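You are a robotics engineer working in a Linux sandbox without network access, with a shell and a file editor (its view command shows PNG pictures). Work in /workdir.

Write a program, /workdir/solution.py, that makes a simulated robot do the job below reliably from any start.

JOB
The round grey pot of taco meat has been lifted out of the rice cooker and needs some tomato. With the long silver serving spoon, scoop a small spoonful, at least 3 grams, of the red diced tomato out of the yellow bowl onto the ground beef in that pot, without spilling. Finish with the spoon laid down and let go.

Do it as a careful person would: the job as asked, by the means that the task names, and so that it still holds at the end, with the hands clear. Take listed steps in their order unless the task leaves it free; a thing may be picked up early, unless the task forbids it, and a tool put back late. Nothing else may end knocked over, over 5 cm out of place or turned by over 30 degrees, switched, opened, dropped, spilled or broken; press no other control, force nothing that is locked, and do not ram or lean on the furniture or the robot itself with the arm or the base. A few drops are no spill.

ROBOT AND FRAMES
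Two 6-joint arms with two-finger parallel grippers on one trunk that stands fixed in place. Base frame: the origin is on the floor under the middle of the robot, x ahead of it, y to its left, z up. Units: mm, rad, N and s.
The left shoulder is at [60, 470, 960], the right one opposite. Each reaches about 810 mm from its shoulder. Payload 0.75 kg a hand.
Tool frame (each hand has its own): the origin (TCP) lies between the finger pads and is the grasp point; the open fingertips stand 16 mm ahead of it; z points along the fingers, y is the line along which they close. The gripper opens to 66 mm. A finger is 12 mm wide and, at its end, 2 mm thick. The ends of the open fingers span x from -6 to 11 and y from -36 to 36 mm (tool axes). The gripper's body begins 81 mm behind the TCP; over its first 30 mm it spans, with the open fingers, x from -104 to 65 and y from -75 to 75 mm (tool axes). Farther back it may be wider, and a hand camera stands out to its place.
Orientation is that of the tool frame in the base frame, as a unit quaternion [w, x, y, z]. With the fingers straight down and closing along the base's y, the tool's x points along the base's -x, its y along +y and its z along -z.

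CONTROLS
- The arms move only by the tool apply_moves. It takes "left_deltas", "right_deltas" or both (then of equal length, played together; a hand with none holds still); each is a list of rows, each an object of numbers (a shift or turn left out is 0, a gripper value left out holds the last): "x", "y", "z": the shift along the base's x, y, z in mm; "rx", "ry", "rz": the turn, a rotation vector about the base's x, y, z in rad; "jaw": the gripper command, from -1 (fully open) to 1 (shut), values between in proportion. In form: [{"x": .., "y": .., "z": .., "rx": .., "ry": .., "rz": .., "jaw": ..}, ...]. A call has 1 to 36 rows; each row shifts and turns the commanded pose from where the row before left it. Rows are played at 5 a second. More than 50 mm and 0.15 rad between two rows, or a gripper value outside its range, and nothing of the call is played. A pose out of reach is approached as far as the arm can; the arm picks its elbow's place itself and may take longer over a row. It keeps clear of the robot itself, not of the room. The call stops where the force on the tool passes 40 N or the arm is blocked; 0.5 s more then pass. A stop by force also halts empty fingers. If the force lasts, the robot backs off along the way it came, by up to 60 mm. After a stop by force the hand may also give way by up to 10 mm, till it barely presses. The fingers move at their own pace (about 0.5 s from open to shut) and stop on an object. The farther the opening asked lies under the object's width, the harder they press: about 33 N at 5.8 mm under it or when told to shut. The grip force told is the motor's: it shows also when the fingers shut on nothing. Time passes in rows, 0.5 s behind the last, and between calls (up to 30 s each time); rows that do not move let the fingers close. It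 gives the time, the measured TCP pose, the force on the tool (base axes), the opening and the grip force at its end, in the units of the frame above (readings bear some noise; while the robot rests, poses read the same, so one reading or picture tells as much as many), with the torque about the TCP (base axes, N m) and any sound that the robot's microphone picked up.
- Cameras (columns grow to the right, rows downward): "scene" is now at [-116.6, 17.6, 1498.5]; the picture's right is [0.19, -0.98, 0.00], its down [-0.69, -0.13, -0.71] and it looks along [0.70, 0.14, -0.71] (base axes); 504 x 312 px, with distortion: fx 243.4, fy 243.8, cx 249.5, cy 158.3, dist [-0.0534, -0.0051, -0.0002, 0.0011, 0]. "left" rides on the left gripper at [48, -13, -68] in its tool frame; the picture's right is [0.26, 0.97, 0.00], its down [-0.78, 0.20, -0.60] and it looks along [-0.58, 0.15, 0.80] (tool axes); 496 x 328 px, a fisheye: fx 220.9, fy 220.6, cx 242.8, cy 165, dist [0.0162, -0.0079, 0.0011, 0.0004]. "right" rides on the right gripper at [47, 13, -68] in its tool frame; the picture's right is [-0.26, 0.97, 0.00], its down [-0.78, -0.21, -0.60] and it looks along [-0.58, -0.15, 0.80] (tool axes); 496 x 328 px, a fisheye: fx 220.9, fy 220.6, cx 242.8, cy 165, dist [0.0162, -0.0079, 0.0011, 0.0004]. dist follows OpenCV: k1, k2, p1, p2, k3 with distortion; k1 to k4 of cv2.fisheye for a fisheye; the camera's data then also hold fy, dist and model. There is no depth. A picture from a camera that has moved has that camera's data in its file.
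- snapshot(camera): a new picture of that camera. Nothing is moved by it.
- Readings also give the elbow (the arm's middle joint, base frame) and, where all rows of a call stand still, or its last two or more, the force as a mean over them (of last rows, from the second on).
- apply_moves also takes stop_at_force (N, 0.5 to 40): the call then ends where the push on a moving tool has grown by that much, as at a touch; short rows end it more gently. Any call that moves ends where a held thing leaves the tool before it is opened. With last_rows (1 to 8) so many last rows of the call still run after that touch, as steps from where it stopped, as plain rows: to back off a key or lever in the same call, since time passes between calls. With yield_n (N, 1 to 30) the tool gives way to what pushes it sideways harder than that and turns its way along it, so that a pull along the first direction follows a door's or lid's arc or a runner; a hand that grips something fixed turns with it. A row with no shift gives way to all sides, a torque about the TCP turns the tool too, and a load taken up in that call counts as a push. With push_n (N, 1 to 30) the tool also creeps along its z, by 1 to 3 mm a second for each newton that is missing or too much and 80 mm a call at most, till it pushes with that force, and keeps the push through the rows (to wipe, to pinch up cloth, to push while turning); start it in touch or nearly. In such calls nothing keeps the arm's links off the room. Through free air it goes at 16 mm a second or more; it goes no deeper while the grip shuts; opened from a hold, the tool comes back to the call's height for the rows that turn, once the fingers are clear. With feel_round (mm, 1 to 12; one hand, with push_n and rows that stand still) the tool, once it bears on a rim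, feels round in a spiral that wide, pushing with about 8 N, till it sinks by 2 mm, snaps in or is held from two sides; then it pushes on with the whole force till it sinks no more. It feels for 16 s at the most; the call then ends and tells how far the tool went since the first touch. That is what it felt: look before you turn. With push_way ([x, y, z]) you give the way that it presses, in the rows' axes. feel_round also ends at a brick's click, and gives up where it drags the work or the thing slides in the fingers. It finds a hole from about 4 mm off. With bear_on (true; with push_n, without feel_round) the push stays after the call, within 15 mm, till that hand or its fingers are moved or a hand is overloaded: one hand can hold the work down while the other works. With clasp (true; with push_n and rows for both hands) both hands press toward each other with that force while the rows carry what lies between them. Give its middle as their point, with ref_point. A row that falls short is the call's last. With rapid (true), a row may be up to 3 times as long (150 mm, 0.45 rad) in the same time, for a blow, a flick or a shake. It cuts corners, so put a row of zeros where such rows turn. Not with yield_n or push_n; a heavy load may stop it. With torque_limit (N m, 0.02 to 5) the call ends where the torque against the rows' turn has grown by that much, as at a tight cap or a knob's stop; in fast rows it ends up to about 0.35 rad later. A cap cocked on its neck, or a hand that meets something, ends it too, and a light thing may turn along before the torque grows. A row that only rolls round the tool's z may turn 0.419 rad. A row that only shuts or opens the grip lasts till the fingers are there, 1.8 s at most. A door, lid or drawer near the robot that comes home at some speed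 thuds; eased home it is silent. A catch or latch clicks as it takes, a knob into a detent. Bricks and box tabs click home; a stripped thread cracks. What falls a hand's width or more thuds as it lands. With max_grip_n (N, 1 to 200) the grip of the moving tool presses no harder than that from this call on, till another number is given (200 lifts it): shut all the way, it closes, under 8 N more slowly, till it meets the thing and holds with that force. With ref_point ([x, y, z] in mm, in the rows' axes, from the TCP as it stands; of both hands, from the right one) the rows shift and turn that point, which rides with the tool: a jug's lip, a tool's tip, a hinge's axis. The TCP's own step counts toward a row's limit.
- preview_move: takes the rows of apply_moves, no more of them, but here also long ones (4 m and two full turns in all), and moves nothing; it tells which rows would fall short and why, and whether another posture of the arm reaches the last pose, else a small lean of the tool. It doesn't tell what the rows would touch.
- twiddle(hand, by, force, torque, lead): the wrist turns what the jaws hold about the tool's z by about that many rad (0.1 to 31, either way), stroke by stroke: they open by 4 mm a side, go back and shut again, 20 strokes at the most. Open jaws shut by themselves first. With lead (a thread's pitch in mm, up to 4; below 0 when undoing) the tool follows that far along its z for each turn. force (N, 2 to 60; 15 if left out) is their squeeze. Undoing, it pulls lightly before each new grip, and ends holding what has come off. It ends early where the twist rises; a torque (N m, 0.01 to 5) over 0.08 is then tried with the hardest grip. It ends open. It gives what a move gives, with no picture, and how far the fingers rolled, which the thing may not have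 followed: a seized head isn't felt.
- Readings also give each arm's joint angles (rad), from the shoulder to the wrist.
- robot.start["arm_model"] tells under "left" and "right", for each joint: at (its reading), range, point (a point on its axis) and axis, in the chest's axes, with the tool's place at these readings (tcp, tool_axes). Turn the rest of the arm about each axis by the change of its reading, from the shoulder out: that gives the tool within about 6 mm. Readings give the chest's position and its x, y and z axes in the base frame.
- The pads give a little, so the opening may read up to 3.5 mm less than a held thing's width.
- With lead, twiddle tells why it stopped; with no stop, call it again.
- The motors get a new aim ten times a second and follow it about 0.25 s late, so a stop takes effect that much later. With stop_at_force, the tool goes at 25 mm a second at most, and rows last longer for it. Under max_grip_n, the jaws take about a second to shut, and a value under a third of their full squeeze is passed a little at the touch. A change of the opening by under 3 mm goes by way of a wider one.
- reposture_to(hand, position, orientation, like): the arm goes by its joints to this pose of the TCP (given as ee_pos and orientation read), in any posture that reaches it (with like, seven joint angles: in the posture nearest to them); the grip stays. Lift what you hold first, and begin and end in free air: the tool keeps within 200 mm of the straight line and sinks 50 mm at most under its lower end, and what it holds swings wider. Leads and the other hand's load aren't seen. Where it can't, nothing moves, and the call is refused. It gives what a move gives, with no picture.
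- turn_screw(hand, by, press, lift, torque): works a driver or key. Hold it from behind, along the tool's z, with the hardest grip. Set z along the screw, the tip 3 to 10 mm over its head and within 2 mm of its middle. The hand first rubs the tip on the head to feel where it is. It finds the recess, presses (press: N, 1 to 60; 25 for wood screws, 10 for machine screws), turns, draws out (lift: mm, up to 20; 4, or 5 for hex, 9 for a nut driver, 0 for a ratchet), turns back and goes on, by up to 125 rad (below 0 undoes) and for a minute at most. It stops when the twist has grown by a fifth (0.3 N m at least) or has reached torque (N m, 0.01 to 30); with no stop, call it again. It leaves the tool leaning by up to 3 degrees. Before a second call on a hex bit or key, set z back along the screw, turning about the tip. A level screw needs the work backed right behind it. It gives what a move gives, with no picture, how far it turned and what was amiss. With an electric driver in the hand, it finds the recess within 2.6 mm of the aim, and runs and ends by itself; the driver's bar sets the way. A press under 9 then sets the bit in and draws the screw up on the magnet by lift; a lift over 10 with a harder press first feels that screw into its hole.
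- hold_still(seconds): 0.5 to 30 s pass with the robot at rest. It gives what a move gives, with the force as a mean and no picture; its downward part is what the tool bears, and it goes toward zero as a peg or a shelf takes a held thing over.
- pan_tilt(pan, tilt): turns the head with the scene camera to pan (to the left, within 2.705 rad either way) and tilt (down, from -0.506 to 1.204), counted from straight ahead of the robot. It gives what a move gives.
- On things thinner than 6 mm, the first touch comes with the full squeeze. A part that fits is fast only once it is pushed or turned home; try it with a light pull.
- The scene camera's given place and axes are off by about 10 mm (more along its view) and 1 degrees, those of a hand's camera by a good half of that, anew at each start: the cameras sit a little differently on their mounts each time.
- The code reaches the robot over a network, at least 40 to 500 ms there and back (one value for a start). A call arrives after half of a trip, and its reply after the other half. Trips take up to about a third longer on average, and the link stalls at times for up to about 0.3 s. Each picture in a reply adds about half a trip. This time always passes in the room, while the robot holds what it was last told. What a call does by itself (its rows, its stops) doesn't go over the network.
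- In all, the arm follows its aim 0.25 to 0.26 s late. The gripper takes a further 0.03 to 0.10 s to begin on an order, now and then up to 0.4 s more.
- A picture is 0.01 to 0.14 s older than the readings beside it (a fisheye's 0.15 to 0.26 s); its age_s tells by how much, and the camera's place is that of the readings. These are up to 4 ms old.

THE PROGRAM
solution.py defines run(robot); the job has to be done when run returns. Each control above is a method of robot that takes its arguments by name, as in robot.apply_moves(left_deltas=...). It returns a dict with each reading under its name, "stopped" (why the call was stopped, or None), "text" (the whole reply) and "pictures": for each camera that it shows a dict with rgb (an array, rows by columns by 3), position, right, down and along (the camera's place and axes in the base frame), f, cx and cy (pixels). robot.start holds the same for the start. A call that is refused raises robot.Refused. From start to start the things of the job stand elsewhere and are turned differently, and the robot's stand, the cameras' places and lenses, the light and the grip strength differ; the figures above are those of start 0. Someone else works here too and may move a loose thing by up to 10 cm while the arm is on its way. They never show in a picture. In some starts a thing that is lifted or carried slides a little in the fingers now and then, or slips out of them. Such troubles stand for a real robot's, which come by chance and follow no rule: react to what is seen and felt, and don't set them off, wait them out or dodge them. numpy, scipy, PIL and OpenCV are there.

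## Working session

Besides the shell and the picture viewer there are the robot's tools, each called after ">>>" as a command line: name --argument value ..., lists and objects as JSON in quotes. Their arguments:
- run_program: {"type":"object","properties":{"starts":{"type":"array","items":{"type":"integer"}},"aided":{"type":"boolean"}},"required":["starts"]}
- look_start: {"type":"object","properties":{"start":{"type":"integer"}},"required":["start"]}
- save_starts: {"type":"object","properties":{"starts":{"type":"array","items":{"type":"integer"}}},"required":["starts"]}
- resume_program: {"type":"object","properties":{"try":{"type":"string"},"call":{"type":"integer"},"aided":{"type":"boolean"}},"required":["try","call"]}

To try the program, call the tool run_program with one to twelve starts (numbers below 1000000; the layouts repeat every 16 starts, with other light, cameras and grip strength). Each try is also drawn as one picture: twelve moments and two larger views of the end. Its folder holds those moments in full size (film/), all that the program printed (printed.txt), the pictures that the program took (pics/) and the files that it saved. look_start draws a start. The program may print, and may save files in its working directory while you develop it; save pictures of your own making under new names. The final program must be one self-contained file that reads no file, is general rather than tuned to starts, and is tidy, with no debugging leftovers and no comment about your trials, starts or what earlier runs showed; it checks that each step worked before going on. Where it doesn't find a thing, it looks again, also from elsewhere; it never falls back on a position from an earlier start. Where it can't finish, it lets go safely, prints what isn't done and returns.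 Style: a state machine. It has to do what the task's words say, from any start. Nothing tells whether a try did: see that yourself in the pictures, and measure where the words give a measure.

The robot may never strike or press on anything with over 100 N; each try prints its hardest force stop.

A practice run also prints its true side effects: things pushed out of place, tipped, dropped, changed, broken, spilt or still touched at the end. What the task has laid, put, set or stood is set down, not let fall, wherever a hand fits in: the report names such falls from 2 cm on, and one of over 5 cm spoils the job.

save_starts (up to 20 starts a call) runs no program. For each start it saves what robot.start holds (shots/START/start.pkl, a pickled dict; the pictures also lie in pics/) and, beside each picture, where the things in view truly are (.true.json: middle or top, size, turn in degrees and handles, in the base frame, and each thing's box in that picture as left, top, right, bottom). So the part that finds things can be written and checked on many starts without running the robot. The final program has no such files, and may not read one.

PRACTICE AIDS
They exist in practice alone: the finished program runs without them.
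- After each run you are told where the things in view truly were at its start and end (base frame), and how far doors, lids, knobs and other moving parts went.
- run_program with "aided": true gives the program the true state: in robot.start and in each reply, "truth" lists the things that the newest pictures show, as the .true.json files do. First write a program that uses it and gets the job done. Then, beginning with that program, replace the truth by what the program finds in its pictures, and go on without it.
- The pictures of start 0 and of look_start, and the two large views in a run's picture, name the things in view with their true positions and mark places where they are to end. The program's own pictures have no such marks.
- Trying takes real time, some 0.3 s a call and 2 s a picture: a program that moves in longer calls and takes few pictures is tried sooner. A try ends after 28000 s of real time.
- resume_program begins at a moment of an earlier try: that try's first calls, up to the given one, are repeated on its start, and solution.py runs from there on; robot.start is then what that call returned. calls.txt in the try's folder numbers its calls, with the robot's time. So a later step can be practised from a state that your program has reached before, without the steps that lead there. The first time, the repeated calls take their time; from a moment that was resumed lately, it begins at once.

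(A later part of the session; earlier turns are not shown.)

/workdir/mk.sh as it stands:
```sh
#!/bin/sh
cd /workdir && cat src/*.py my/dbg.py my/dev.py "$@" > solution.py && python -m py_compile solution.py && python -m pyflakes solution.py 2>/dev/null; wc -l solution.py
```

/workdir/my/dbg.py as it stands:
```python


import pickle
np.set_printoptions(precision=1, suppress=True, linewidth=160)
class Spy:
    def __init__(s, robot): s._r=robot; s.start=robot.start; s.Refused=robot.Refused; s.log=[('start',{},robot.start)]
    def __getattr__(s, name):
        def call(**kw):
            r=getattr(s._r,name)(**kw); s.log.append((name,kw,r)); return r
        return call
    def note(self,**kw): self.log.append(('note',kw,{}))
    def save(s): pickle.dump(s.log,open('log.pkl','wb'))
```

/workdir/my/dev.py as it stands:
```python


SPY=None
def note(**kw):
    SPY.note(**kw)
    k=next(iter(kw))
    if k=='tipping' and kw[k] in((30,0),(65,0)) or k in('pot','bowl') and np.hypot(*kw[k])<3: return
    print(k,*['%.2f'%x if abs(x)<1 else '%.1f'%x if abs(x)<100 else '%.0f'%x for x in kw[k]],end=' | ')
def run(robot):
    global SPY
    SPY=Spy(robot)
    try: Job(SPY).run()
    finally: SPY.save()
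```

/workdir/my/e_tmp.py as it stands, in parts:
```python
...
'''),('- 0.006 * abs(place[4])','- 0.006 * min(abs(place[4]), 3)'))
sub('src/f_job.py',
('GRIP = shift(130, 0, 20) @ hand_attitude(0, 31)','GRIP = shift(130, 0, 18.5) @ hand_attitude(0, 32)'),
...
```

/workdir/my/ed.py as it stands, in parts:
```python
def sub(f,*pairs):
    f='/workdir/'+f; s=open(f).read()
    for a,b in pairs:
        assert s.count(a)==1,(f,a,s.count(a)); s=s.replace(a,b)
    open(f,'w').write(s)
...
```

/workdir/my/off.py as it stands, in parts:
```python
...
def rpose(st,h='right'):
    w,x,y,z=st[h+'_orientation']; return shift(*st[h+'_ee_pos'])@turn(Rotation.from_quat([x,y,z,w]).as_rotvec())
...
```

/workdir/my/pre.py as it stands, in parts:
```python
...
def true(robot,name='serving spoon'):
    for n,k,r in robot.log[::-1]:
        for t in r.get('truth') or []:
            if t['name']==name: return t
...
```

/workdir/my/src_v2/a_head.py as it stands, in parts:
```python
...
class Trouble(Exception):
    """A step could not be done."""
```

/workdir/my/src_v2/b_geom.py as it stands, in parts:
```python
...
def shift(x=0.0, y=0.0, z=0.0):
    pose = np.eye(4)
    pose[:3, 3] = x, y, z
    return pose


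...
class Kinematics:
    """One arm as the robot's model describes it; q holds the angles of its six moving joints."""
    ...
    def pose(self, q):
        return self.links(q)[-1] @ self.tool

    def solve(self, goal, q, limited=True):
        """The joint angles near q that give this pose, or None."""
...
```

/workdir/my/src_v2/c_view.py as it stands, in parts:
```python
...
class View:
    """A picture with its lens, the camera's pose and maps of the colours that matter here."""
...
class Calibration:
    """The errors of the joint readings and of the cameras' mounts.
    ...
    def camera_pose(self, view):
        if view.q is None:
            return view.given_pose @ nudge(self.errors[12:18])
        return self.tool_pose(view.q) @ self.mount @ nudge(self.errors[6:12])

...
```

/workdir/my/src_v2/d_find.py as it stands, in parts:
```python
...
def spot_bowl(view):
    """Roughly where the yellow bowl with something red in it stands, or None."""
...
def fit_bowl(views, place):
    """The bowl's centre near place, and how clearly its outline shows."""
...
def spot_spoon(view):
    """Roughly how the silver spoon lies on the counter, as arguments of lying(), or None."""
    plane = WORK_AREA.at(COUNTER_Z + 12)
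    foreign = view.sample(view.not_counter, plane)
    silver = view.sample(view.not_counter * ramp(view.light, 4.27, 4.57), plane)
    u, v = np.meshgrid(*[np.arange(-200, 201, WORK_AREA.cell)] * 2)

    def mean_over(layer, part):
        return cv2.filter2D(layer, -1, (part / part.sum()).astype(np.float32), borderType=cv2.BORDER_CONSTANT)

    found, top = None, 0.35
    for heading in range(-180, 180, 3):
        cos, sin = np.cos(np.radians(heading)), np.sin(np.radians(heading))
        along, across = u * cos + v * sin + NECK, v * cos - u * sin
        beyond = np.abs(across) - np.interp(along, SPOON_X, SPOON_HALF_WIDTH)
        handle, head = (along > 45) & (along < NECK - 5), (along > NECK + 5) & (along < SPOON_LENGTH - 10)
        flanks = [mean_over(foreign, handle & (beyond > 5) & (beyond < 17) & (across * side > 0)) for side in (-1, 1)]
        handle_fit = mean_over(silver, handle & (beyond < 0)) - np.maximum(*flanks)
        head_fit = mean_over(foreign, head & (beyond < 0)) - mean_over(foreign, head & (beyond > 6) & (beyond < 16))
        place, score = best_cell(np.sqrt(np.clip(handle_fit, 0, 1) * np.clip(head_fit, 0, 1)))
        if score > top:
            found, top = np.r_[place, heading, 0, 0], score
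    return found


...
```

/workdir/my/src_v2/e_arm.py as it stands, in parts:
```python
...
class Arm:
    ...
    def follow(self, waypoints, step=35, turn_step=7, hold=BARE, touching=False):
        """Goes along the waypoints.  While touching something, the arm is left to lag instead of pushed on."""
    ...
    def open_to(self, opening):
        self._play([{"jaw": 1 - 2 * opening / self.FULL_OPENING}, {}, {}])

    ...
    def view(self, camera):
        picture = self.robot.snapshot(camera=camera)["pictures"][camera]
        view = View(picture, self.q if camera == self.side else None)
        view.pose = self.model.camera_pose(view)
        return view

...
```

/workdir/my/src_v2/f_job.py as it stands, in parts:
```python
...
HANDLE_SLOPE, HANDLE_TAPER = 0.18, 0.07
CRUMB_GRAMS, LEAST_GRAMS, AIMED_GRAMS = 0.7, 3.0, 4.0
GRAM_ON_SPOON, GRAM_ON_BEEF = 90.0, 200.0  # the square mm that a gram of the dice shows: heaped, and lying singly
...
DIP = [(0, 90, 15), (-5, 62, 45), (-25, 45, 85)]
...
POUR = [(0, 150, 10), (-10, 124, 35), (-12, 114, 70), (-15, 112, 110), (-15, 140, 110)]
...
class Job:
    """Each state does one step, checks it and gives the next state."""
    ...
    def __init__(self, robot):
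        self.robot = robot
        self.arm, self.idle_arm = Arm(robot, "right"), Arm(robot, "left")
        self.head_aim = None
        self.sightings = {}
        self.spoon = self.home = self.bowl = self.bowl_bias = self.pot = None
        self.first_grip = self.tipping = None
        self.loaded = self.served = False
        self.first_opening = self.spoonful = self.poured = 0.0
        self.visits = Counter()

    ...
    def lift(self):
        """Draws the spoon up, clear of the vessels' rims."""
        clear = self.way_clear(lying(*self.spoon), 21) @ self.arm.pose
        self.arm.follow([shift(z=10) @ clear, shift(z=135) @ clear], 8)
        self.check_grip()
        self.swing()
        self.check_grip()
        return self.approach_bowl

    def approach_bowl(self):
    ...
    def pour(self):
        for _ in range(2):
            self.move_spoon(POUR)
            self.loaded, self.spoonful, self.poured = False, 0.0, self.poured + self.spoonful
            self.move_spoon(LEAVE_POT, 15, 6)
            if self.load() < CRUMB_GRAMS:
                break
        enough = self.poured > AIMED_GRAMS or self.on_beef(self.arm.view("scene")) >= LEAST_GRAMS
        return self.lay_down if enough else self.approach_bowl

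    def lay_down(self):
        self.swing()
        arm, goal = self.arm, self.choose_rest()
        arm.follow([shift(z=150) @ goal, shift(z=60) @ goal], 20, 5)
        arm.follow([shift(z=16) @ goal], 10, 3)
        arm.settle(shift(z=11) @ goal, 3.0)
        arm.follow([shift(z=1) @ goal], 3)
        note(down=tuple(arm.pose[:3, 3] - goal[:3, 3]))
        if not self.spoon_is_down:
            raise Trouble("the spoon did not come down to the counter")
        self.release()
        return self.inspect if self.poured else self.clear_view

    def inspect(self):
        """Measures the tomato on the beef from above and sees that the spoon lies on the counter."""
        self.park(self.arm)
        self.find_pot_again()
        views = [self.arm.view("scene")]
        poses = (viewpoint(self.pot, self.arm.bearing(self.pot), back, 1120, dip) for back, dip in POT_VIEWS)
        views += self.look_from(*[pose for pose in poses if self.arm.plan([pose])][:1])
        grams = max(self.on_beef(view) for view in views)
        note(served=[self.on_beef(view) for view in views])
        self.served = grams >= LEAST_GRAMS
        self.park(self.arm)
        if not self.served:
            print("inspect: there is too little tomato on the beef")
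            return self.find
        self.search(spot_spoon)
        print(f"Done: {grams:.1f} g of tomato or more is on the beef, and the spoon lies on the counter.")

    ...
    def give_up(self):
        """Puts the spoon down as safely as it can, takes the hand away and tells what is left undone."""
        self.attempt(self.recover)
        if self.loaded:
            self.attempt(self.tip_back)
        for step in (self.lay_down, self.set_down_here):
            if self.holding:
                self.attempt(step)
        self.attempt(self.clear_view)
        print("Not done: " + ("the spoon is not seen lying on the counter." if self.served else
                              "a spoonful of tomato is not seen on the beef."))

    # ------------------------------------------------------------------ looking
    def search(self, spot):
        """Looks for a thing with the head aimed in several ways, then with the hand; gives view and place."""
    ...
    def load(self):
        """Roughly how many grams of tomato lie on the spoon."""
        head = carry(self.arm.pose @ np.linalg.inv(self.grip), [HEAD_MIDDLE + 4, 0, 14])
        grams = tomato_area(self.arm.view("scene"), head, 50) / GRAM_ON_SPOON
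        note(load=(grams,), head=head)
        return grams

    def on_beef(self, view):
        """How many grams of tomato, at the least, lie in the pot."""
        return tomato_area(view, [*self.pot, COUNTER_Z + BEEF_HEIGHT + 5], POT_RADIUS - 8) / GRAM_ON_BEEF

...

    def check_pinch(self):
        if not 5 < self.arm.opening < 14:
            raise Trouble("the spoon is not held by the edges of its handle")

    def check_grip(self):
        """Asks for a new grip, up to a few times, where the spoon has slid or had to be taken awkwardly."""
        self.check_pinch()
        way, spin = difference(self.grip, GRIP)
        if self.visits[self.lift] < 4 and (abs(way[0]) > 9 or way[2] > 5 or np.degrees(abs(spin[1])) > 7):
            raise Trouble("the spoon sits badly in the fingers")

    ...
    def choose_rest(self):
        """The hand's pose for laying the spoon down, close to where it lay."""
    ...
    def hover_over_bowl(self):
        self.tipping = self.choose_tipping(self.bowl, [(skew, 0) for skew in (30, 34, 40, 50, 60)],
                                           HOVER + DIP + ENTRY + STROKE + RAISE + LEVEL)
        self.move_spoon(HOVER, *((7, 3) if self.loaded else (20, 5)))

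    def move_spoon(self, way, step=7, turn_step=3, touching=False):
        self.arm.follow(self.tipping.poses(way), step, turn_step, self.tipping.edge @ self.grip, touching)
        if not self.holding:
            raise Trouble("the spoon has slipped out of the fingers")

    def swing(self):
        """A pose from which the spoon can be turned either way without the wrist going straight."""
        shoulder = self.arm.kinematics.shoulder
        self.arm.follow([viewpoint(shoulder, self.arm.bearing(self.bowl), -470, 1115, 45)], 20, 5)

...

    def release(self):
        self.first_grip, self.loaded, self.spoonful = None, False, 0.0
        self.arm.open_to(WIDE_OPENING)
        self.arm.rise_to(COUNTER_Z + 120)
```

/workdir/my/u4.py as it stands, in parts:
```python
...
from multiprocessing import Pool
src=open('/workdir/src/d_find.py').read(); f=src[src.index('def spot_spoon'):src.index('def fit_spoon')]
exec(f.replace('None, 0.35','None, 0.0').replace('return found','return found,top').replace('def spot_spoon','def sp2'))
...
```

View /workdir/my/v_a.png

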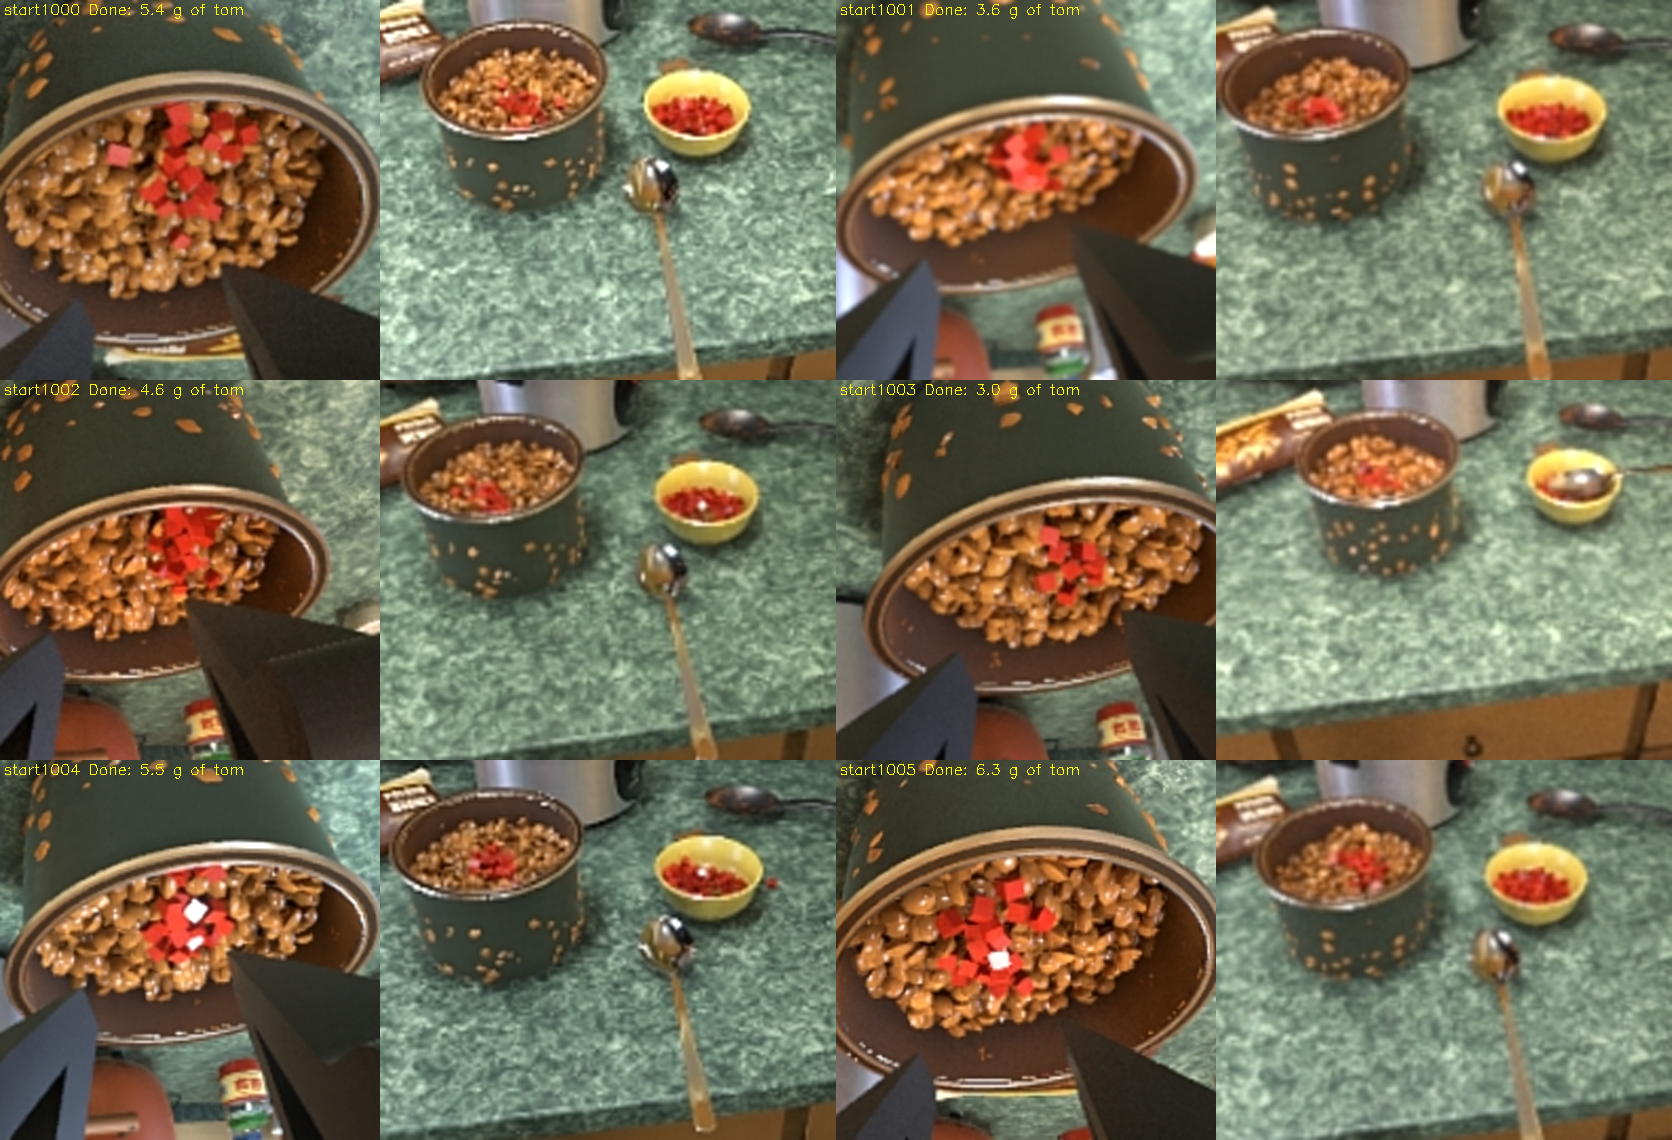

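View /workdir/my/v_b.png

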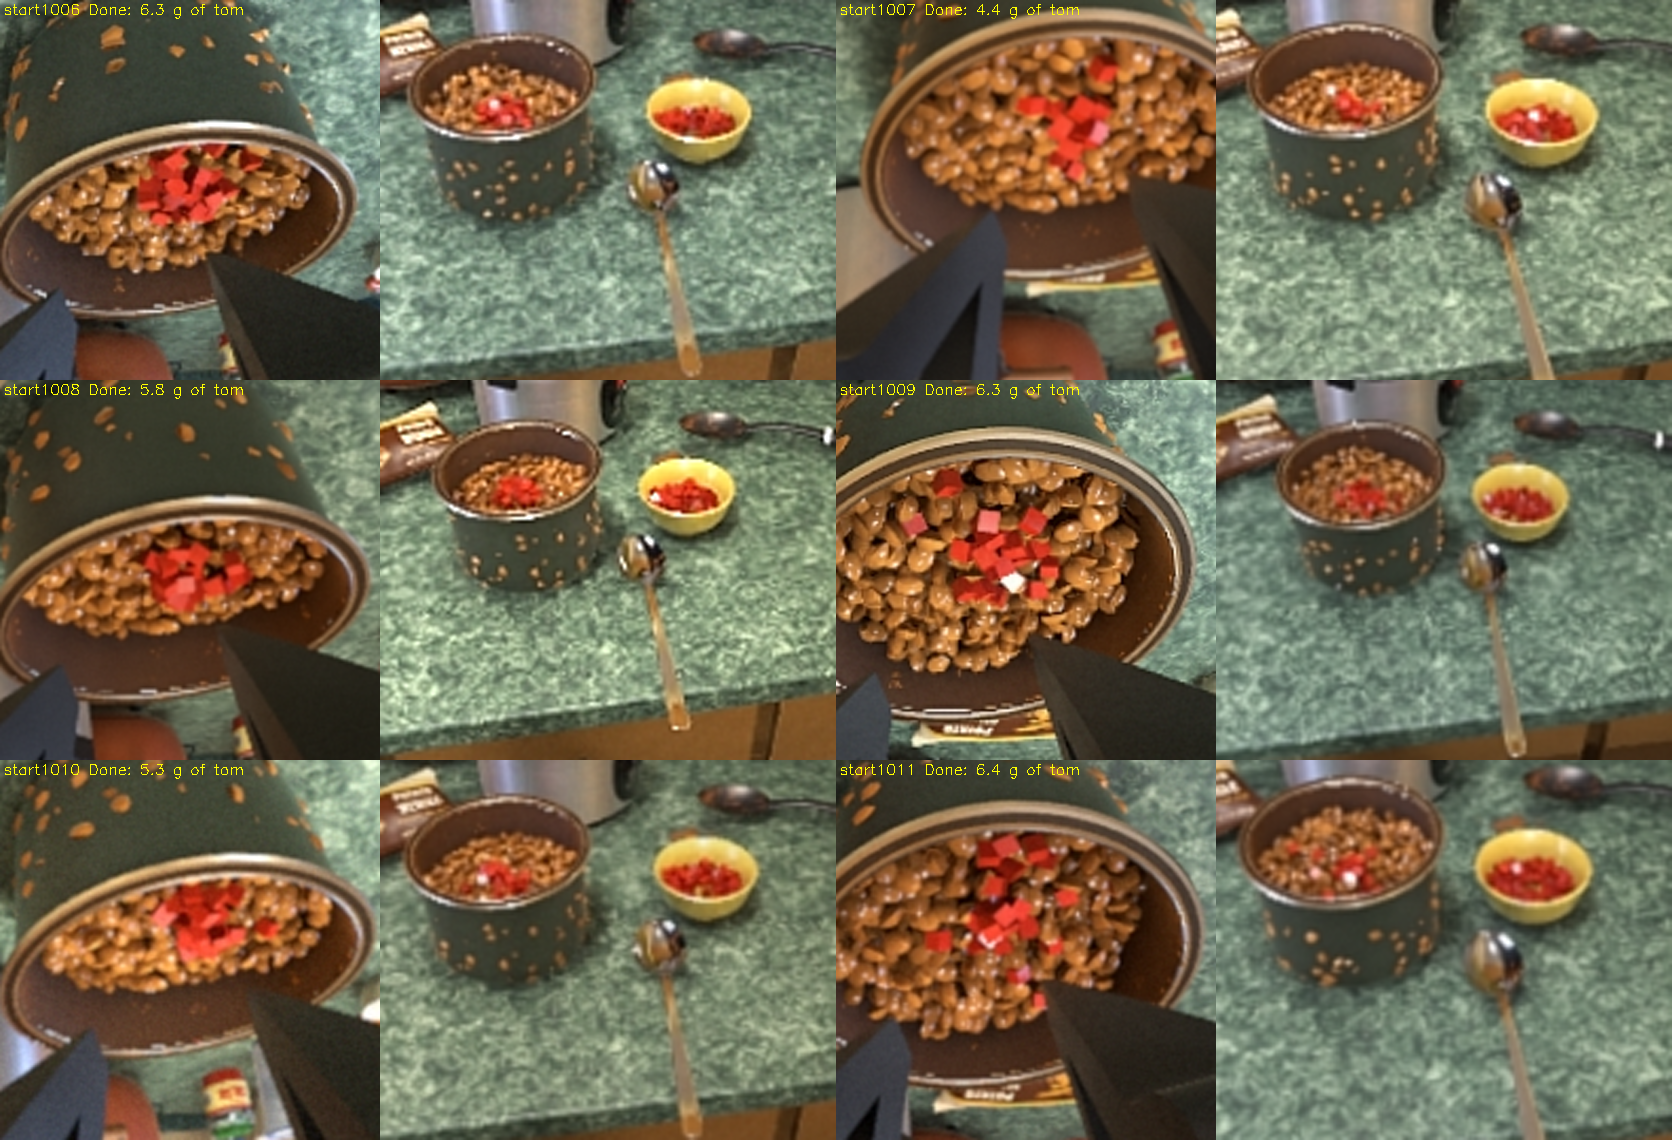

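```bash
cd /workdir/my && python - <<'EOF'
from ed import *
sub('src/f_job.py',
('CRUMB_GRAMS, LEAST_GRAMS, AIMED_GRAMS = 0.7, 3.0, 4.0','CRUMB_GRAMS, LEAST_GRAMS = 0.7, 3.0'),
('''        self.loaded = self.served = False
        self.first_opening = self.spoonful = self.poured = 0.0
''','''        self.loaded = self.poured = self.served = self.dropped = False
        self.first_opening = self.spoonful = 0.0
'''),
('''        self.check_grip()
        self.swing()
        self.check_grip()
        return self.approach_bowl
''','''        self.check_grip()
        self.swing()
        self.check_grip()
        return self.lay_down if self.served else self.approach_bowl
'''),
('''            self.loaded, self.spoonful, self.poured = False, 0.0, self.poured + self.spoonful
''','''            self.loaded, self.spoonful, self.poured = False, 0.0, True
'''),
('''        enough = self.poured > AIMED_GRAMS or self.on_beef(self.arm.view("scene")) >= LEAST_GRAMS
        return self.lay_down if enough else self.approach_bowl
''','''        return self.lay_down
'''),
('''        arm.follow([shift(z=150) @ goal, shift(z=60) @ goal], 20, 5)
''','''        arm.follow([shift(z=150) @ goal, shift(z=60) @ goal], 20, 5)
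        self.check_hold()
'''),
('''        self.search(spot_spoon)
        print(f"Done''','''        if self.dropped or spot_spoon(self.arm.view("scene")) is None:
            print("inspect: the spoon has yet to be laid down")
            return self.find
        print(f"Done'''),
('''        print("Not done: " + ("the spoon is not seen lying on the counter." if self.served else
                              "a spoonful of tomato is not seen on the beef."))
''','''        if not self.served:
            print("Not done: a spoonful of tomato is not seen on the beef.")
        if self.served or self.dropped:
            print("Not done: the spoon is not seen laid down on the counter.")
'''),
('''    def check_pinch(self):
''','''    def check_hold(self):
        if not self.holding:
            raise Trouble("the spoon has slipped out of the fingers")

    def check_pinch(self):
'''),
('''self.tipping.edge @ self.grip, touching)
        if not self.holding:
            raise Trouble("the spoon has slipped out of the fingers")
''','''self.tipping.edge @ self.grip, touching)
        self.check_hold()
'''),
('''    def release(self):
''','''    def release(self):
        if self.first_grip is not None:
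            self.dropped = not self.holding
'''),
)
sub('src/d_find.py',('found, top = None, 0.35','found, top = None, 0.5'))
EOF
cd /workdir && diff -r src my/src_v2; ls shots | head -80 | tr '\n' ' '; python - <<'EOF'
import json,glob
for s in range(16):
    f=glob.glob(f'/workdir/shots/{s}/pics/*scene*.true.json')
    if not f: continue
    T=json.load(open(f[0]))
    T=T if isinstance(T,list) else T.get('things',T)
    print(s,[(t['name'],[round(x) for x in t['centre'][:2]]) for t in T if t['name'] in('inner pot','serving spoon')])
EOF
```

```text
diff -r src/d_find.py my/src_v2/d_find.py
102c102
<     found, top = None, 0.5
---
>     found, top = None, 0.35
diff -r src/f_job.py my/src_v2/f_job.py
14c14
< CRUMB_GRAMS, LEAST_GRAMS = 0.7, 3.0
---
> CRUMB_GRAMS, LEAST_GRAMS, AIMED_GRAMS = 0.7, 3.0, 4.0
60,61c60,61
<         self.loaded = self.poured = self.served = self.dropped = False
<         self.first_opening = self.spoonful = 0.0
---
>         self.loaded = self.served = False
>         self.first_opening = self.spoonful = self.poured = 0.0
151c151
<         return self.lay_down if self.served else self.approach_bowl
---
>         return self.approach_bowl
185c185
<             self.loaded, self.spoonful, self.poured = False, 0.0, True
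---
>             self.loaded, self.spoonful, self.poured = False, 0.0, self.poured + self.spoonful
189c189,190
<         return self.lay_down
---
>         enough = self.poured > AIMED_GRAMS or self.on_beef(self.arm.view("scene")) >= LEAST_GRAMS
>         return self.lay_down if enough else self.approach_bowl
195d195
<         self.check_hold()
219,221c219
<         if self.dropped or spot_spoon(self.arm.view("scene")) is None:
<             print("inspect: the spoon has yet to be laid down")
<             return self.find
---
>         self.search(spot_spoon)
252,255c250,251
<         if not self.served:
<             print("Not done: a spoonful of tomato is not seen on the beef.")
<         if self.served or self.dropped:
<             print("Not done: the spoon is not seen laid down on the counter.")
---
>         print("Not done: " + ("the spoon is not seen lying on the counter." if self.served else
>                               "a spoonful of tomato is not seen on the beef."))
347,350d342
<     def check_hold(self):
<         if not self.holding:
<             raise Trouble("the spoon has slipped out of the fingers")
< 
416c408,409
<         self.check_hold()
---
>         if not self.holding:
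>             raise Trouble("the spoon has slipped out of the fingers")
441,442d433
<         if self.first_grip is not None:
<             self.dropped = not self.holding
0 1 10 100 101 102 103 104 105 106 107 108 109 11 110 111 112 113 114 115 116 117 118 119 12 120 121 122 123 124 125 126 127 128 129 13 130 131 132 133 134 135 136 137 138 14 15 2 25 3 4 5 6 7 8 9 0 [('serving spoon', [440, -143]), ('inner pot', [596, 17])]
1 [('serving spoon', [340, -143]), ('inner pot', [501, 8])]
2 [('serving spoon', [390, -143]), ('inner pot', [545, 43])]
3 [('serving spoon', [340, -143]), ('inner pot', [506, 5])]
4 [('serving spoon', [440, -193]), ('inner pot', [612, 31])]
5 [('serving spoon', [440, -143]), ('inner pot', [612, 15])]
6 [('serving spoon', [390, -193]), ('inner pot', [550, -30])]
7 [('serving spoon', [340, -143]), ('inner pot', [506, 5])]
8 [('serving spoon', [340, -143]), ('inner pot', [507, 12])]
9 [('serving spoon', [440, -143]), ('inner pot', [604, 61])]
10 [('serving spoon', [390, -143]), ('inner pot', [564, 47])]
11 [('serving spoon', [440, -193]), ('inner pot', [602, 6])]
12 [('serving spoon', [440, -143]), ('inner pot', [598, 48])]
13 [('serving spoon', [340, -143]), ('inner pot', [510, 31])]
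14 [('serving spoon', [440, -143]), ('inner pot', [596, 29])]
15 [('serving spoon', [390, -193]), ('inner pot', [561, -33])]
```

```bash
cd /workdir && cat > my/inj4.py <<'EOF'


def run(robot):
    global SPY
    SPY=Spy(robot); job=Job(SPY)
    T={t['name']:t['centre'] for t in robot.start['truth']}
    mode={(440,-143):0,(340,-143):1,(390,-143):2,(440,-193):3}.get((round(T['serving spoon'][0]),round(T['serving spoon'][1])),4)
    print('MODE',mode)
    lay=Job.lay_down; k=[0]
    def drop(self): self.arm.open_to(20); self.arm.open_to(0)
    def lay_down(self):
        if self.poured and not k[0]:
            k[0]=1
            if mode==0:
                self.swing(); g=self.choose_rest(); self.arm.follow([shift(z=150)@g,shift(z=80)@g],20,5); drop(self)
            if mode==1:
                self.hover_over_bowl(); self.move_spoon(DIP[:1]); drop(self)
            if mode==2:
                self.swing(); drop(self)
            if mode==4:
                self.move_spoon(POUR[:1]); drop(self)
        return lay(self)
    Job.lay_down=lay_down
    if mode==3:
        ins=Job.inspect; n=[0]
        def inspect(self):
            global LEAST_GRAMS
            n[0]+=1; LEAST_GRAMS=99 if n[0]==1 else 3
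            return ins(self)
        Job.inspect=inspect
    try: job.run()
    finally: SPY.save()
EOF
./mk.sh my/inj4.py
```

```text
1075 solution.py
```

>>> run_program --starts '[240,241,242,244,246]' --aided true

```text
start 240: the program ran to its end; ended at 235 s after 119 calls; force stops 0; side effects: none; picture: runs/036_start240/film.png
truly, at the start (base frame, mm): serving spoon middle [440.0, -143.0, 910.0], turned 0.0 degrees; tomato bowl middle [620.0, -180.0, 926.0], turned -90.0 degrees; inner pot middle [596.0, 17.0, 962.0], turned 12.0 degrees
truly, at the end (base frame, mm): serving spoon middle [442.0, -118.0, 910.0], turned 1.0 degrees; tomato bowl middle [620.0, -180.0, 926.0], turned -90.0 degrees; inner pot middle [596.0, 17.0, 962.0], turned 12.0 degrees; small bowl middle [670.0, 445.0, 920.0], turned -90.0 degrees
truly, parts that move: linen drawer slides from 0 (shut) to 340 (open) mm: 0 at the start, 0 to 0 on the way, 0 at the end; packet drawer slides from 0 (shut) to 340 (open) mm: 0 at the start, 0 to 0 on the way, 0 at the end; lid release button slides from 0 (shut) to 4 (open) mm: -0 at the start, -0 to -0 on the way, -0 at the end; cook button slides from 0 (shut) to 2 (open) mm: -0 at the start, -0 to -0 on the way, -0 at the end; warm button slides from 0 (shut) to 2 (open) mm: -0 at the start, -0 to -0 on the way, -0 at the end; black air fryer heat dial turns from 0 (shut) to 240 (open) degrees: 0 at the start, 0 to 0 on the way, 0 at the end; rice cooker lid turns from 0 (shut) to 91 (open) degrees: 91 at the start, 91 to 91 on the way, 91 at the end
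MODE 0
survey 0.48 0.48 -3.5 0.25 -0.50 0.00 | confirm -3.5 1.5 0.41 | confirm -10.7 0.12 0.33 | grasp 1.0 1.3 0.96 | load 7.0 | load 0.00 | lay_down: the spoon has slipped out of the fingers
served 4.2 4.1 | inspect: the spoon has yet to be laid down
survey 0.44 0.39 -2.5 0.25 -13.0 -0.25 | confirm 0.80 0.03 0.40 | confirm 2.1 1.1 0.37 | grasp -1.0 -0.66 0.79 | down 0.26 -0.53 1.4 | served 4.2 4.3 | Done: 4.3 g of tomato or more is on the beef, and the spoon lies on the counter.

start 241: the program ran to its end; ended at 521 s after 323 calls; force stops 0; side effects: none; picture: runs/036_start241/film.png
truly, at the start (base frame, mm): serving spoon middle [340.0, -143.0, 910.0], turned 0.0 degrees; tomato bowl middle [520.0, -180.0, 926.0], turned -90.0 degrees; inner pot middle [501.0, 8.0, 962.0], turned -89.0 degrees; small bowl middle [570.0, 445.0, 920.0], turned -90.0 degrees; taco shell middle [602.0, 573.0, 932.0], turned 4.0 degrees; taco shell middle [602.0, 645.0, 932.0], turned 1.0 degrees; taco platter middle [602.0, 645.0, 907.0], turned -89.0 degrees; taco shell middle [602.0, 717.0, 932.0], turned -2.0 degrees; utensil drawer middle [446.0, 406.0, 742.0], slid to 0.0 (shut 0.0, open 340.0); cooking spoon middle [655.0, -365.0, 915.0], turned 68.0 degrees; measuring jug middle [772.0, 491.0, 973.0], turned 110.0 degrees; black air fryer plug middle [540.0, -638.0, 1062.0], turned 180.0 degrees; packet drawer middle [446.0, -439.0, 742.0], slid to 0.0 (shut 0.0, open 340.0); cook button middle [710.0, -121.0, 963.0], slid to -0.0 (shut 0.0, open 2.0); potato wedge bag middle [708.0, 221.0, 920.0]
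truly, at the end (base frame, mm): serving spoon middle [526.0, -283.0, 938.0], turned 92.0 degrees; tomato bowl middle [520.0, -180.0, 926.0], turned -90.0 degrees; inner pot middle [501.0, 8.0, 962.0], turned -89.0 degrees; black air fryer plug middle [540.0, -638.0, 1062.0], turned 180.0 degrees; small bowl middle [570.0, 445.0, 920.0], turned -90.0 degrees; cooking spoon middle [655.0, -365.0, 915.0], turned 68.0 degrees; taco shell middle [602.0, 573.0, 932.0], turned 4.0 degrees; packet drawer middle [446.0, -439.0, 742.0], slid to 0.0 (shut 0.0, open 340.0); utensil drawer middle [446.0, 406.0, 742.0], slid to 0.0 (shut 0.0, open 340.0)
truly, parts that move: utensil drawer slides from 0 (shut) to 340 (open) mm: 0 at the start, 0 to 0 on the way, 0 at the end; packet drawer slides from 0 (shut) to 340 (open) mm: 0 at the start, 0 to 0 on the way, 0 at the end; cook button slides from 0 (shut) to 2 (open) mm: -0 at the start, -0 to -0 on the way, -0 at the end; linen drawer slides from 0 (shut) to 340 (open) mm: 0 at the start, 0 to 0 on the way, 0 at the end; lid release button slides from 0 (shut) to 4 (open) mm: -0 at the start, -0 to -0 on the way, -0 at the end; warm button slides from 0 (shut) to 2 (open) mm: -0 at the start, -0 to -0 on the way, -0 at the end; rice cooker lid turns from 0 (shut) to 91 (open) degrees: 91 at the start, 91 to 91 on the way, 91 at the end; black air fryer heat dial turns from 0 (shut) to 240 (open) degrees: 0 at the start, 0 to 0 on the way, 0 at the end
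MODE 1
survey 0.50 0.47 -1.5 0.75 0.75 -0.25 | confirm -2.0 0.04 0.43 | confirm 1.5 -1.5 0.33 | grasp 0.27 1.8 -0.07 | load 13.1 | load 0.00 | lay_down: the spoon has slipped out of the fingers
served 5.7 6.8 | inspect: the spoon has yet to be laid down
survey 0.02 0.04 3.8 -7.0 26.2 0.00 | survey: spoon or bowl is not where it was first seen
served 5.7 6.8 | inspect: the spoon has yet to be laid down
survey 0.01 0.08 -34.8 9.8 5.5 -4.9 | survey: spoon or bowl is not where it was first seen
served 5.7 6.9 | inspect: the spoon has yet to be laid down
survey 0.02 0.13 -34.2 4.5 1.8 -13.2 | survey: spoon or bowl is not where it was first seen
served 5.7 6.8 | inspect: the spoon has yet to be laid down
survey 0.02 0.09 -33.8 4.2 -5.0 0.00 | survey: spoon or bowl is not where it was first seen
served 5.6 6.9 | inspect: the spoon has yet to be laid down
survey 0.03 0.11 6.8 -0.50 -7.5 0.88 | survey: spoon or bowl is not where it was first seen
served 5.7 6.9 | inspect: the spoon has yet to be laid down
survey 0.04 0.11 0.25 -12.5 24.0 0.00 | survey: spoon or bowl is not where it was first seen
served 5.7 6.9 | inspect: the spoon has yet to be laid down
survey 0.02 0.10 3.2 -2.8 -3.2 0.00 | survey: spoon or bowl is not where it was first seen
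served 5.7 6.7 | inspect: the spoon has yet to be laid down
survey 0.04 0.10 -1.2 0.75 -3.8 0.00 | survey: spoon or bowl is not where it was first seen
served 5.8 7.0 | inspect: the spoon has yet to be laid down
survey 0.02 0.12 11.2 -2.0 -7.2 0.00 | survey: spoon or bowl is not where it was first seen
served 5.7 6.8 | inspect: the spoon has yet to be laid down
Not done: the spoon is not seen laid down on the counter.

start 242: the program ran to its end; ended at 755 s after 504 calls; force stops 0; side effects: none; picture: runs/036_start242/film.png
truly, at the start (base frame, mm): serving spoon middle [390.0, -143.0, 910.0], turned 0.0 degrees; tomato bowl middle [570.0, -180.0, 926.0], turned -90.0 degrees; inner pot middle [545.0, 43.0, 962.0], turned 5.0 degrees
truly, at the end (base frame, mm): serving spoon middle [487.0, -226.0, 954.0], turned 23.0 degrees; tomato bowl middle [567.0, -179.0, 926.0], turned -90.0 degrees; inner pot middle [545.0, 43.0, 962.0], turned 5.0 degrees; small bowl middle [620.0, 445.0, 920.0], turned -90.0 degrees; packet drawer middle [496.0, -439.0, 742.0], slid to 0.0 (shut 0.0, open 340.0)
truly, parts that move: linen drawer slides from 0 (shut) to 340 (open) mm: 0 at the start, 0 to 0 on the way, 0 at the end; packet drawer slides from 0 (shut) to 340 (open) mm: 0 at the start, 0 to 0 on the way, 0 at the end; lid release button slides from 0 (shut) to 4 (open) mm: -0 at the start, -0 to -0 on the way, -0 at the end; cook button slides from 0 (shut) to 2 (open) mm: -0 at the start, -0 to -0 on the way, -0 at the end; warm button slides from 0 (shut) to 2 (open) mm: -0 at the start, -0 to -0 on the way, -0 at the end; rice cooker lid turns from 0 (shut) to 91 (open) degrees: 91 at the start, 91 to 91 on the way, 91 at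 the end
MODE 2
survey 0.51 0.42 -2.0 0.75 1.0 -0.38 | confirm -2.0 0.79 0.42 | confirm -8.7 -0.31 0.34 | grasp 0.16 1.1 -0.04 | load 13.7 | load 0.00 | lay_down: the spoon has slipped out of the fingers
served 5.8 7.4 | inspect: the spoon has yet to be laid down
survey: a thing was lost from view
pot 13.4 10.2 | served 6.1 7.6 | inspect: the spoon has yet to be laid down
find: the spoon is not to be seen
served 5.4 7.5 | inspect: the spoon has yet to be laid down
find: the spoon is not to be seen
served 5.8 7.8 | inspect: the spoon has yet to be laid down
find: the spoon is not to be seen
served 5.6 7.6 | inspect: the spoon has yet to be laid down
find: the spoon is not to be seen
served 5.6 7.8 | inspect: the spoon has yet to be laid down
find: the spoon is not to be seen
served 5.5 7.7 | inspect: the spoon has yet to be laid down
find: the spoon is not to be seen
served 5.7 7.6 | inspect: the spoon has yet to be laid down
find: the spoon is not to be seen
served 5.7 7.7 | inspect: the spoon has yet to be laid down
find: the spoon is not to be seen
served 5.6 7.8 | inspect: the spoon has yet to be laid down
Not done: the spoon is not seen laid down on the counter.

start 244: the program ran to its end; ended at 192 s after 110 calls; force stops 0; side effects: none; picture: runs/036_start244/film.png
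truly, at the start (base frame, mm): serving spoon middle [440.0, -193.0, 910.0], turned 0.0 degrees; tomato bowl middle [620.0, -230.0, 926.0], turned -90.0 degrees; inner pot middle [612.0, 31.0, 962.0], turned 178.0 degrees
truly, at the end (base frame, mm): serving spoon middle [440.0, -167.0, 910.0], turned 0.0 degrees; tomato bowl middle [620.0, -231.0, 926.0], turned -92.0 degrees; inner pot middle [612.0, 31.0, 962.0], turned 178.0 degrees; small bowl middle [670.0, 395.0, 920.0], turned -90.0 degrees
truly, parts that move: packet drawer slides from 0 (shut) to 340 (open) mm: 0 at the start, 0 to 0 on the way, 0 at the end; linen drawer slides from 0 (shut) to 340 (open) mm: 0 at the start, 0 to 0 on the way, 0 at the end; lid release button slides from 0 (shut) to 4 (open) mm: -0 at the start, -0 to -0 on the way, -0 at the end; cook button slides from 0 (shut) to 2 (open) mm: -0 at the start, -0 to -0 on the way, -0 at the end; warm button slides from 0 (shut) to 2 (open) mm: -0 at the start, -0 to -0 on the way, -0 at the end; black air fryer heat dial turns from 0 (shut) to 240 (open) degrees: 0 at the start, 0 to 0 on the way, 0 at the end; rice cooker lid turns from 0 (shut) to 91 (open) degrees: 91 at the start, 91 to 91 on the way, 91 at the end; orange air fryer timer dial turns from 0 (shut) to 240 (open) degrees: 0 at the start, 0 to 0 on the way, 0 at the end
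MODE 3
survey 0.47 0.42 -1.8 -0.25 2.2 -0.25 | confirm -2.0 0.51 0.40 | confirm -12.5 -0.19 0.31 | grasp -0.50 0.79 1.1 | load 8.7 | load 0.00 | down 0.99 -0.25 8.4 | served 5.0 4.7 | inspect: there is too little tomato on the beef
survey 0.08 0.43 16.0 5.0 1.0 -0.12 | survey: spoon or bowl is not where it was first seen
served 5.0 4.8 | Done: 5.0 g of tomato or more is on the beef, and the spoon lies on the counter.

start 246: the program ran to its end; ended at 565 s after 339 calls; force stops 0; side effects: none; picture: runs/036_start246/film.png
truly, at the start (base frame, mm): serving spoon middle [390.0, -193.0, 910.0], turned 0.0 degrees; tomato bowl middle [570.0, -230.0, 926.0], turned -90.0 degrees; inner pot middle [550.0, -30.0, 962.0], turned 172.0 degrees
truly, at the end (base frame, mm): serving spoon middle [512.0, -132.0, 1026.0], turned 59.0 degrees; tomato bowl middle [570.0, -230.0, 926.0], turned -90.0 degrees; inner pot middle [550.0, -30.0, 962.0], turned 172.0 degrees; small bowl middle [620.0, 395.0, 920.0], turned -90.0 degrees; black air fryer plug middle [590.0, -688.0, 1062.0], turned -180.0 degrees; taco shell middle [652.0, 523.0, 932.0], turned 4.0 degrees
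truly, parts that move: packet drawer slides from 0 (shut) to 340 (open) mm: 0 at the start, 0 to 0 on the way, 0 at the end; linen drawer slides from 0 (shut) to 340 (open) mm: 0 at the start, 0 to 0 on the way, 0 at the end; lid release button slides from 0 (shut) to 4 (open) mm: -0 at the start, -0 to -0 on the way, -0 at the end; cook button slides from 0 (shut) to 2 (open) mm: -0 at the start, -0 to -0 on the way, -0 at the end; warm button slides from 0 (shut) to 2 (open) mm: -0 at the start, -0 to -0 on the way, -0 at the end; black air fryer heat dial turns from 0 (shut) to 240 (open) degrees: 0 at the start, 0 to 0 on the way, 0 at the end; rice cooker lid turns from 0 (shut) to 91 (open) degrees: 91 at the start, 91 to 91 on the way, 91 at the end
MODE 4
survey 0.34 0.44 -2.8 0.75 3.0 -0.50 | confirm -4.7 0.32 0.40 | confirm -3.0 -0.58 0.29 | grasp -0.23 -0.16 0.43 | load 7.3 | load 0.00 | lay_down: the spoon has slipped out of the fingers
served 2.7 4.9 | inspect: the spoon has yet to be laid down
find: the spoon is not to be seen
served 2.8 4.9 | inspect: the spoon has yet to be laid down
find: the spoon is not to be seen
served 2.6 4.8 | inspect: the spoon has yet to be laid down
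find: the spoon is not to be seen
served 2.8 4.8 | inspect: the spoon has yet to be laid down
find: the spoon is not to be seen
served 2.5 4.7 | inspect: the spoon has yet to be laid down
find: the spoon is not to be seen
served 2.4 4.9 | inspect: the spoon has yet to be laid down
find: the spoon is not to be seen
served 2.4 4.8 | inspect: the spoon has yet to be laid down
find: the spoon is not to be seen
served 2.5 4.9 | inspect: the spoon has yet to be laid down
find: the spoon is not to be seen
served 2.2 4.8 | inspect: the spoon has yet to be laid down
find: the spoon is not to be seen
served 1.5 4.6 | inspect: the spoon has yet to be laid down
Not done: the spoon is not seen laid down on the counter.
```

```bash
cd /workdir/my && cat off.py && python - <<'EOF'
import pickle
log=pickle.load(open('/workdir/runs/036_start244/log.pkl','rb'))
for i,(n,kw,r) in enumerate(log):
    if n=='note' : print(i,{k:v for k,v in kw.items()})
    elif n=='snapshot': print(i,kw['camera'],end='; ')
EOF
```

```text
import sys,glob,pickle,time,json,os
sys.path.insert(0,'/workdir/my')
from tools import sheet
for f in sorted(glob.glob('/workdir/src/*.py')): exec(compile(open(f).read(),f,'exec'))
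np.set_printoptions(precision=1,suppress=True,linewidth=200)
def rpose(st,h='right'):
    w,x,y,z=st[h+'_orientation']; return shift(*st[h+'_ee_pos'])@turn(Rotation.from_quat([x,y,z,w]).as_rotvec())
def load_old(d,s):
    S=pickle.load(open(f'/workdir/shots/{s}/start.pkl','rb')); L=pickle.load(open(f'/workdir/runs/{d}_start{s}/log.pkl','rb'))
    k=Kinematics(S,'right'); cal=Calibration(k,rpose(S),View(S['pictures']['right'])); V=[]
    for r in L:
        q=k.solve(rpose(r['state']),np.array(r['state']['right_joint angles'])[k.moving],False) if r['cam']=='right' else None
        v=View(r['pictures'][r['cam']],q); v.pose=cal.camera_pose(v); V.append(v)
    T={t['name']:t for t in json.load(open(f'/workdir/shots/{s}/pics/000_scene.true.json'))['things']}
    return k,cal,V,T,L
5 scene; 6 scene; 7 scene; 9 right; 12 right; 15 right; 18 right; 21 right; 24 right; 27 right; 28 {'survey': (np.float32(0.4683966), np.float64(0.4211735532283783), np.float64(-1.75), np.float64(-0.25), np.float64(2.25), np.float64(-0.25)), 'errors': array([ 0.62518951,  0.29217386, -0.04758117, -2.87186788,  0.97030639,
       -1.16234055, -2.34686994, -0.76337744,  0.28015243, -0.62988746,
        0.6300932 ,  0.3644904 ,  5.97122237, -9.95779708,  6.92335278,
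       -0.69278518, -0.54240254,  0.59833137,  1.50429731]), 'b': array([ 619.5, -235.5]), 'p': array([608.875,  26.5  ]), 's': array([ 4.935e+02, -1.975e+02,  2.500e-01,  2.250e+00, -2.500e-01])}
32 right; 33 {'confirm': (np.float64(-1.9960612157216246), np.float64(0.5099541674545218), np.float64(0.3976353213787079))}
37 right; 38 {'confirm': (np.float64(-12.499133762620431), np.float64(-0.1918818277825256), np.float64(0.31060359930992126))}
41 {'grasp': (np.float64(-0.4978519505805277), np.float64(0.7851867612618066), np.float64(1.0530546937812673))}
45 {'tipping': (30, 0)}
47 scene; 48 {'pot': (np.float64(0.0), np.float64(0.0))}
49 scene; 50 {'bowl': (np.float64(-0.5), np.float64(0.25))}
58 scene; 59 {'load': (np.float64(8.725826808382966),), 'head': array([ 621.85084549, -258.12224967, 1057.41273232])}
60 scene; 61 {'pot': (np.float64(0.0), np.float64(0.0))}
62 {'tipping': (65, 0)}
66 scene; 67 {'pot': (np.float64(0.625), np.float64(0.625))}
71 scene; 72 {'load': (np.float64(0.0),), 'head': array([ 618.85211036,   -1.49079958, 1070.53949729])}
78 {'down': (np.float64(0.986503199448066), np.float64(-0.24588960028879114), np.float64(8.447771020464074))}
83 scene; 84 {'pot': (np.float64(0.0), np.float64(0.0))}
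85 scene; 88 right; 89 {'served': [np.float64(4.975243542959056), np.float64(4.717881051016738)]}
91 scene; 92 scene; 93 scene; 95 right; 98 right; 101 right; 104 right; 107 right; 110 right; 113 right; 114 {'survey': (np.float32(0.07952278), np.float64(0.43252200412750247), np.float64(16.0), np.float64(5.0), np.float64(1.0), np.float64(-0.125)), 'errors': array([ 0.6686491 ,  0.25022807, -0.02743593, -2.7436686 ,  0.90549394,
       -1.15843353, -1.11928788, -1.25349046,  0.19891469, -0.65566647,
        0.48625815,  0.24533891,  4.06280524, -8.88558633,  7.19377697,
       -0.6726711 , -0.50187757,  0.54862473,  1.30995619]), 'b': array([ 636.25, -229.  ]), 'p': array([607.375,  27.75 ]), 's': array([ 4.9325e+02, -1.7050e+02,  0.0000e+00,  1.0000e+00, -1.2500e-01])}
120 scene; 121 {'pot': (np.float64(0.625), np.float64(0.625))}
122 scene; 125 right; 126 {'served': [np.float64(4.987226520112106), np.float64(4.7551148934007745)]}
128 scene; 
```

```bash
cd /workdir/my && cat > t50.py <<'EOF'
from off import *
def surveys(path):
    log=pickle.load(open(path,'rb')); S=log[0][2]
    k=Kinematics(S,'right'); 
    def Q(r): return k.solve(rpose(r),np.array(r['right_joint angles'])[k.moving],False)
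    cal=Calibration(k,k.pose(Q(S)),View(S['pictures']['right']))
    last=S; pend=[]
    for n,kw,r in log[1:]:
        if n in('apply_moves','hold_still'): last=r
        if n=='snapshot': pend.append((kw['camera'],r['pictures'][kw['camera']],last))
        if n=='note':
            if 'survey' in kw:
                cal.errors=kw['errors']
                sc=[p for p in pend if p[0]=='scene'][-3:]; hd=[p for p in pend if p[0]=='right'][-7:]
                V=[View(p,None if c=='scene' else Q(l)) for c,p,l in sc+hd]
                for v in V: v.pose=cal.camera_pose(v)
                yield V,kw
            pend=[]
if __name__=='__main__':
    for V,kw in surveys('/workdir/runs/036_start244/log.pkl'):
        b=spot_bowl(V[1]); print('spot',b,'scene fit',fit_bowl([V[1]],b),'hand',fit_bowl(V[5:9],b),'hand from scene fit',fit_bowl(V[5:9],fit_bowl([V[1]],b)[0]))
EOF
python t50.py
```

```text
spot [ 632. -236.] scene fit (array([ 621.2, -235.2]), np.float32(0.2564839)) hand (array([ 619.5, -235.5]), np.float32(0.4683966)) hand from scene fit (array([ 619.5, -235.5]), np.float32(0.4683966))
spot [ 636. -240.] scene fit (array([ 620.2, -234. ]), np.float32(0.26007634)) hand (array([ 636.2, -229. ]), np.float32(0.07952278)) hand from scene fit (array([ 618.8, -233.8]), np.float32(0.40237916))
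```

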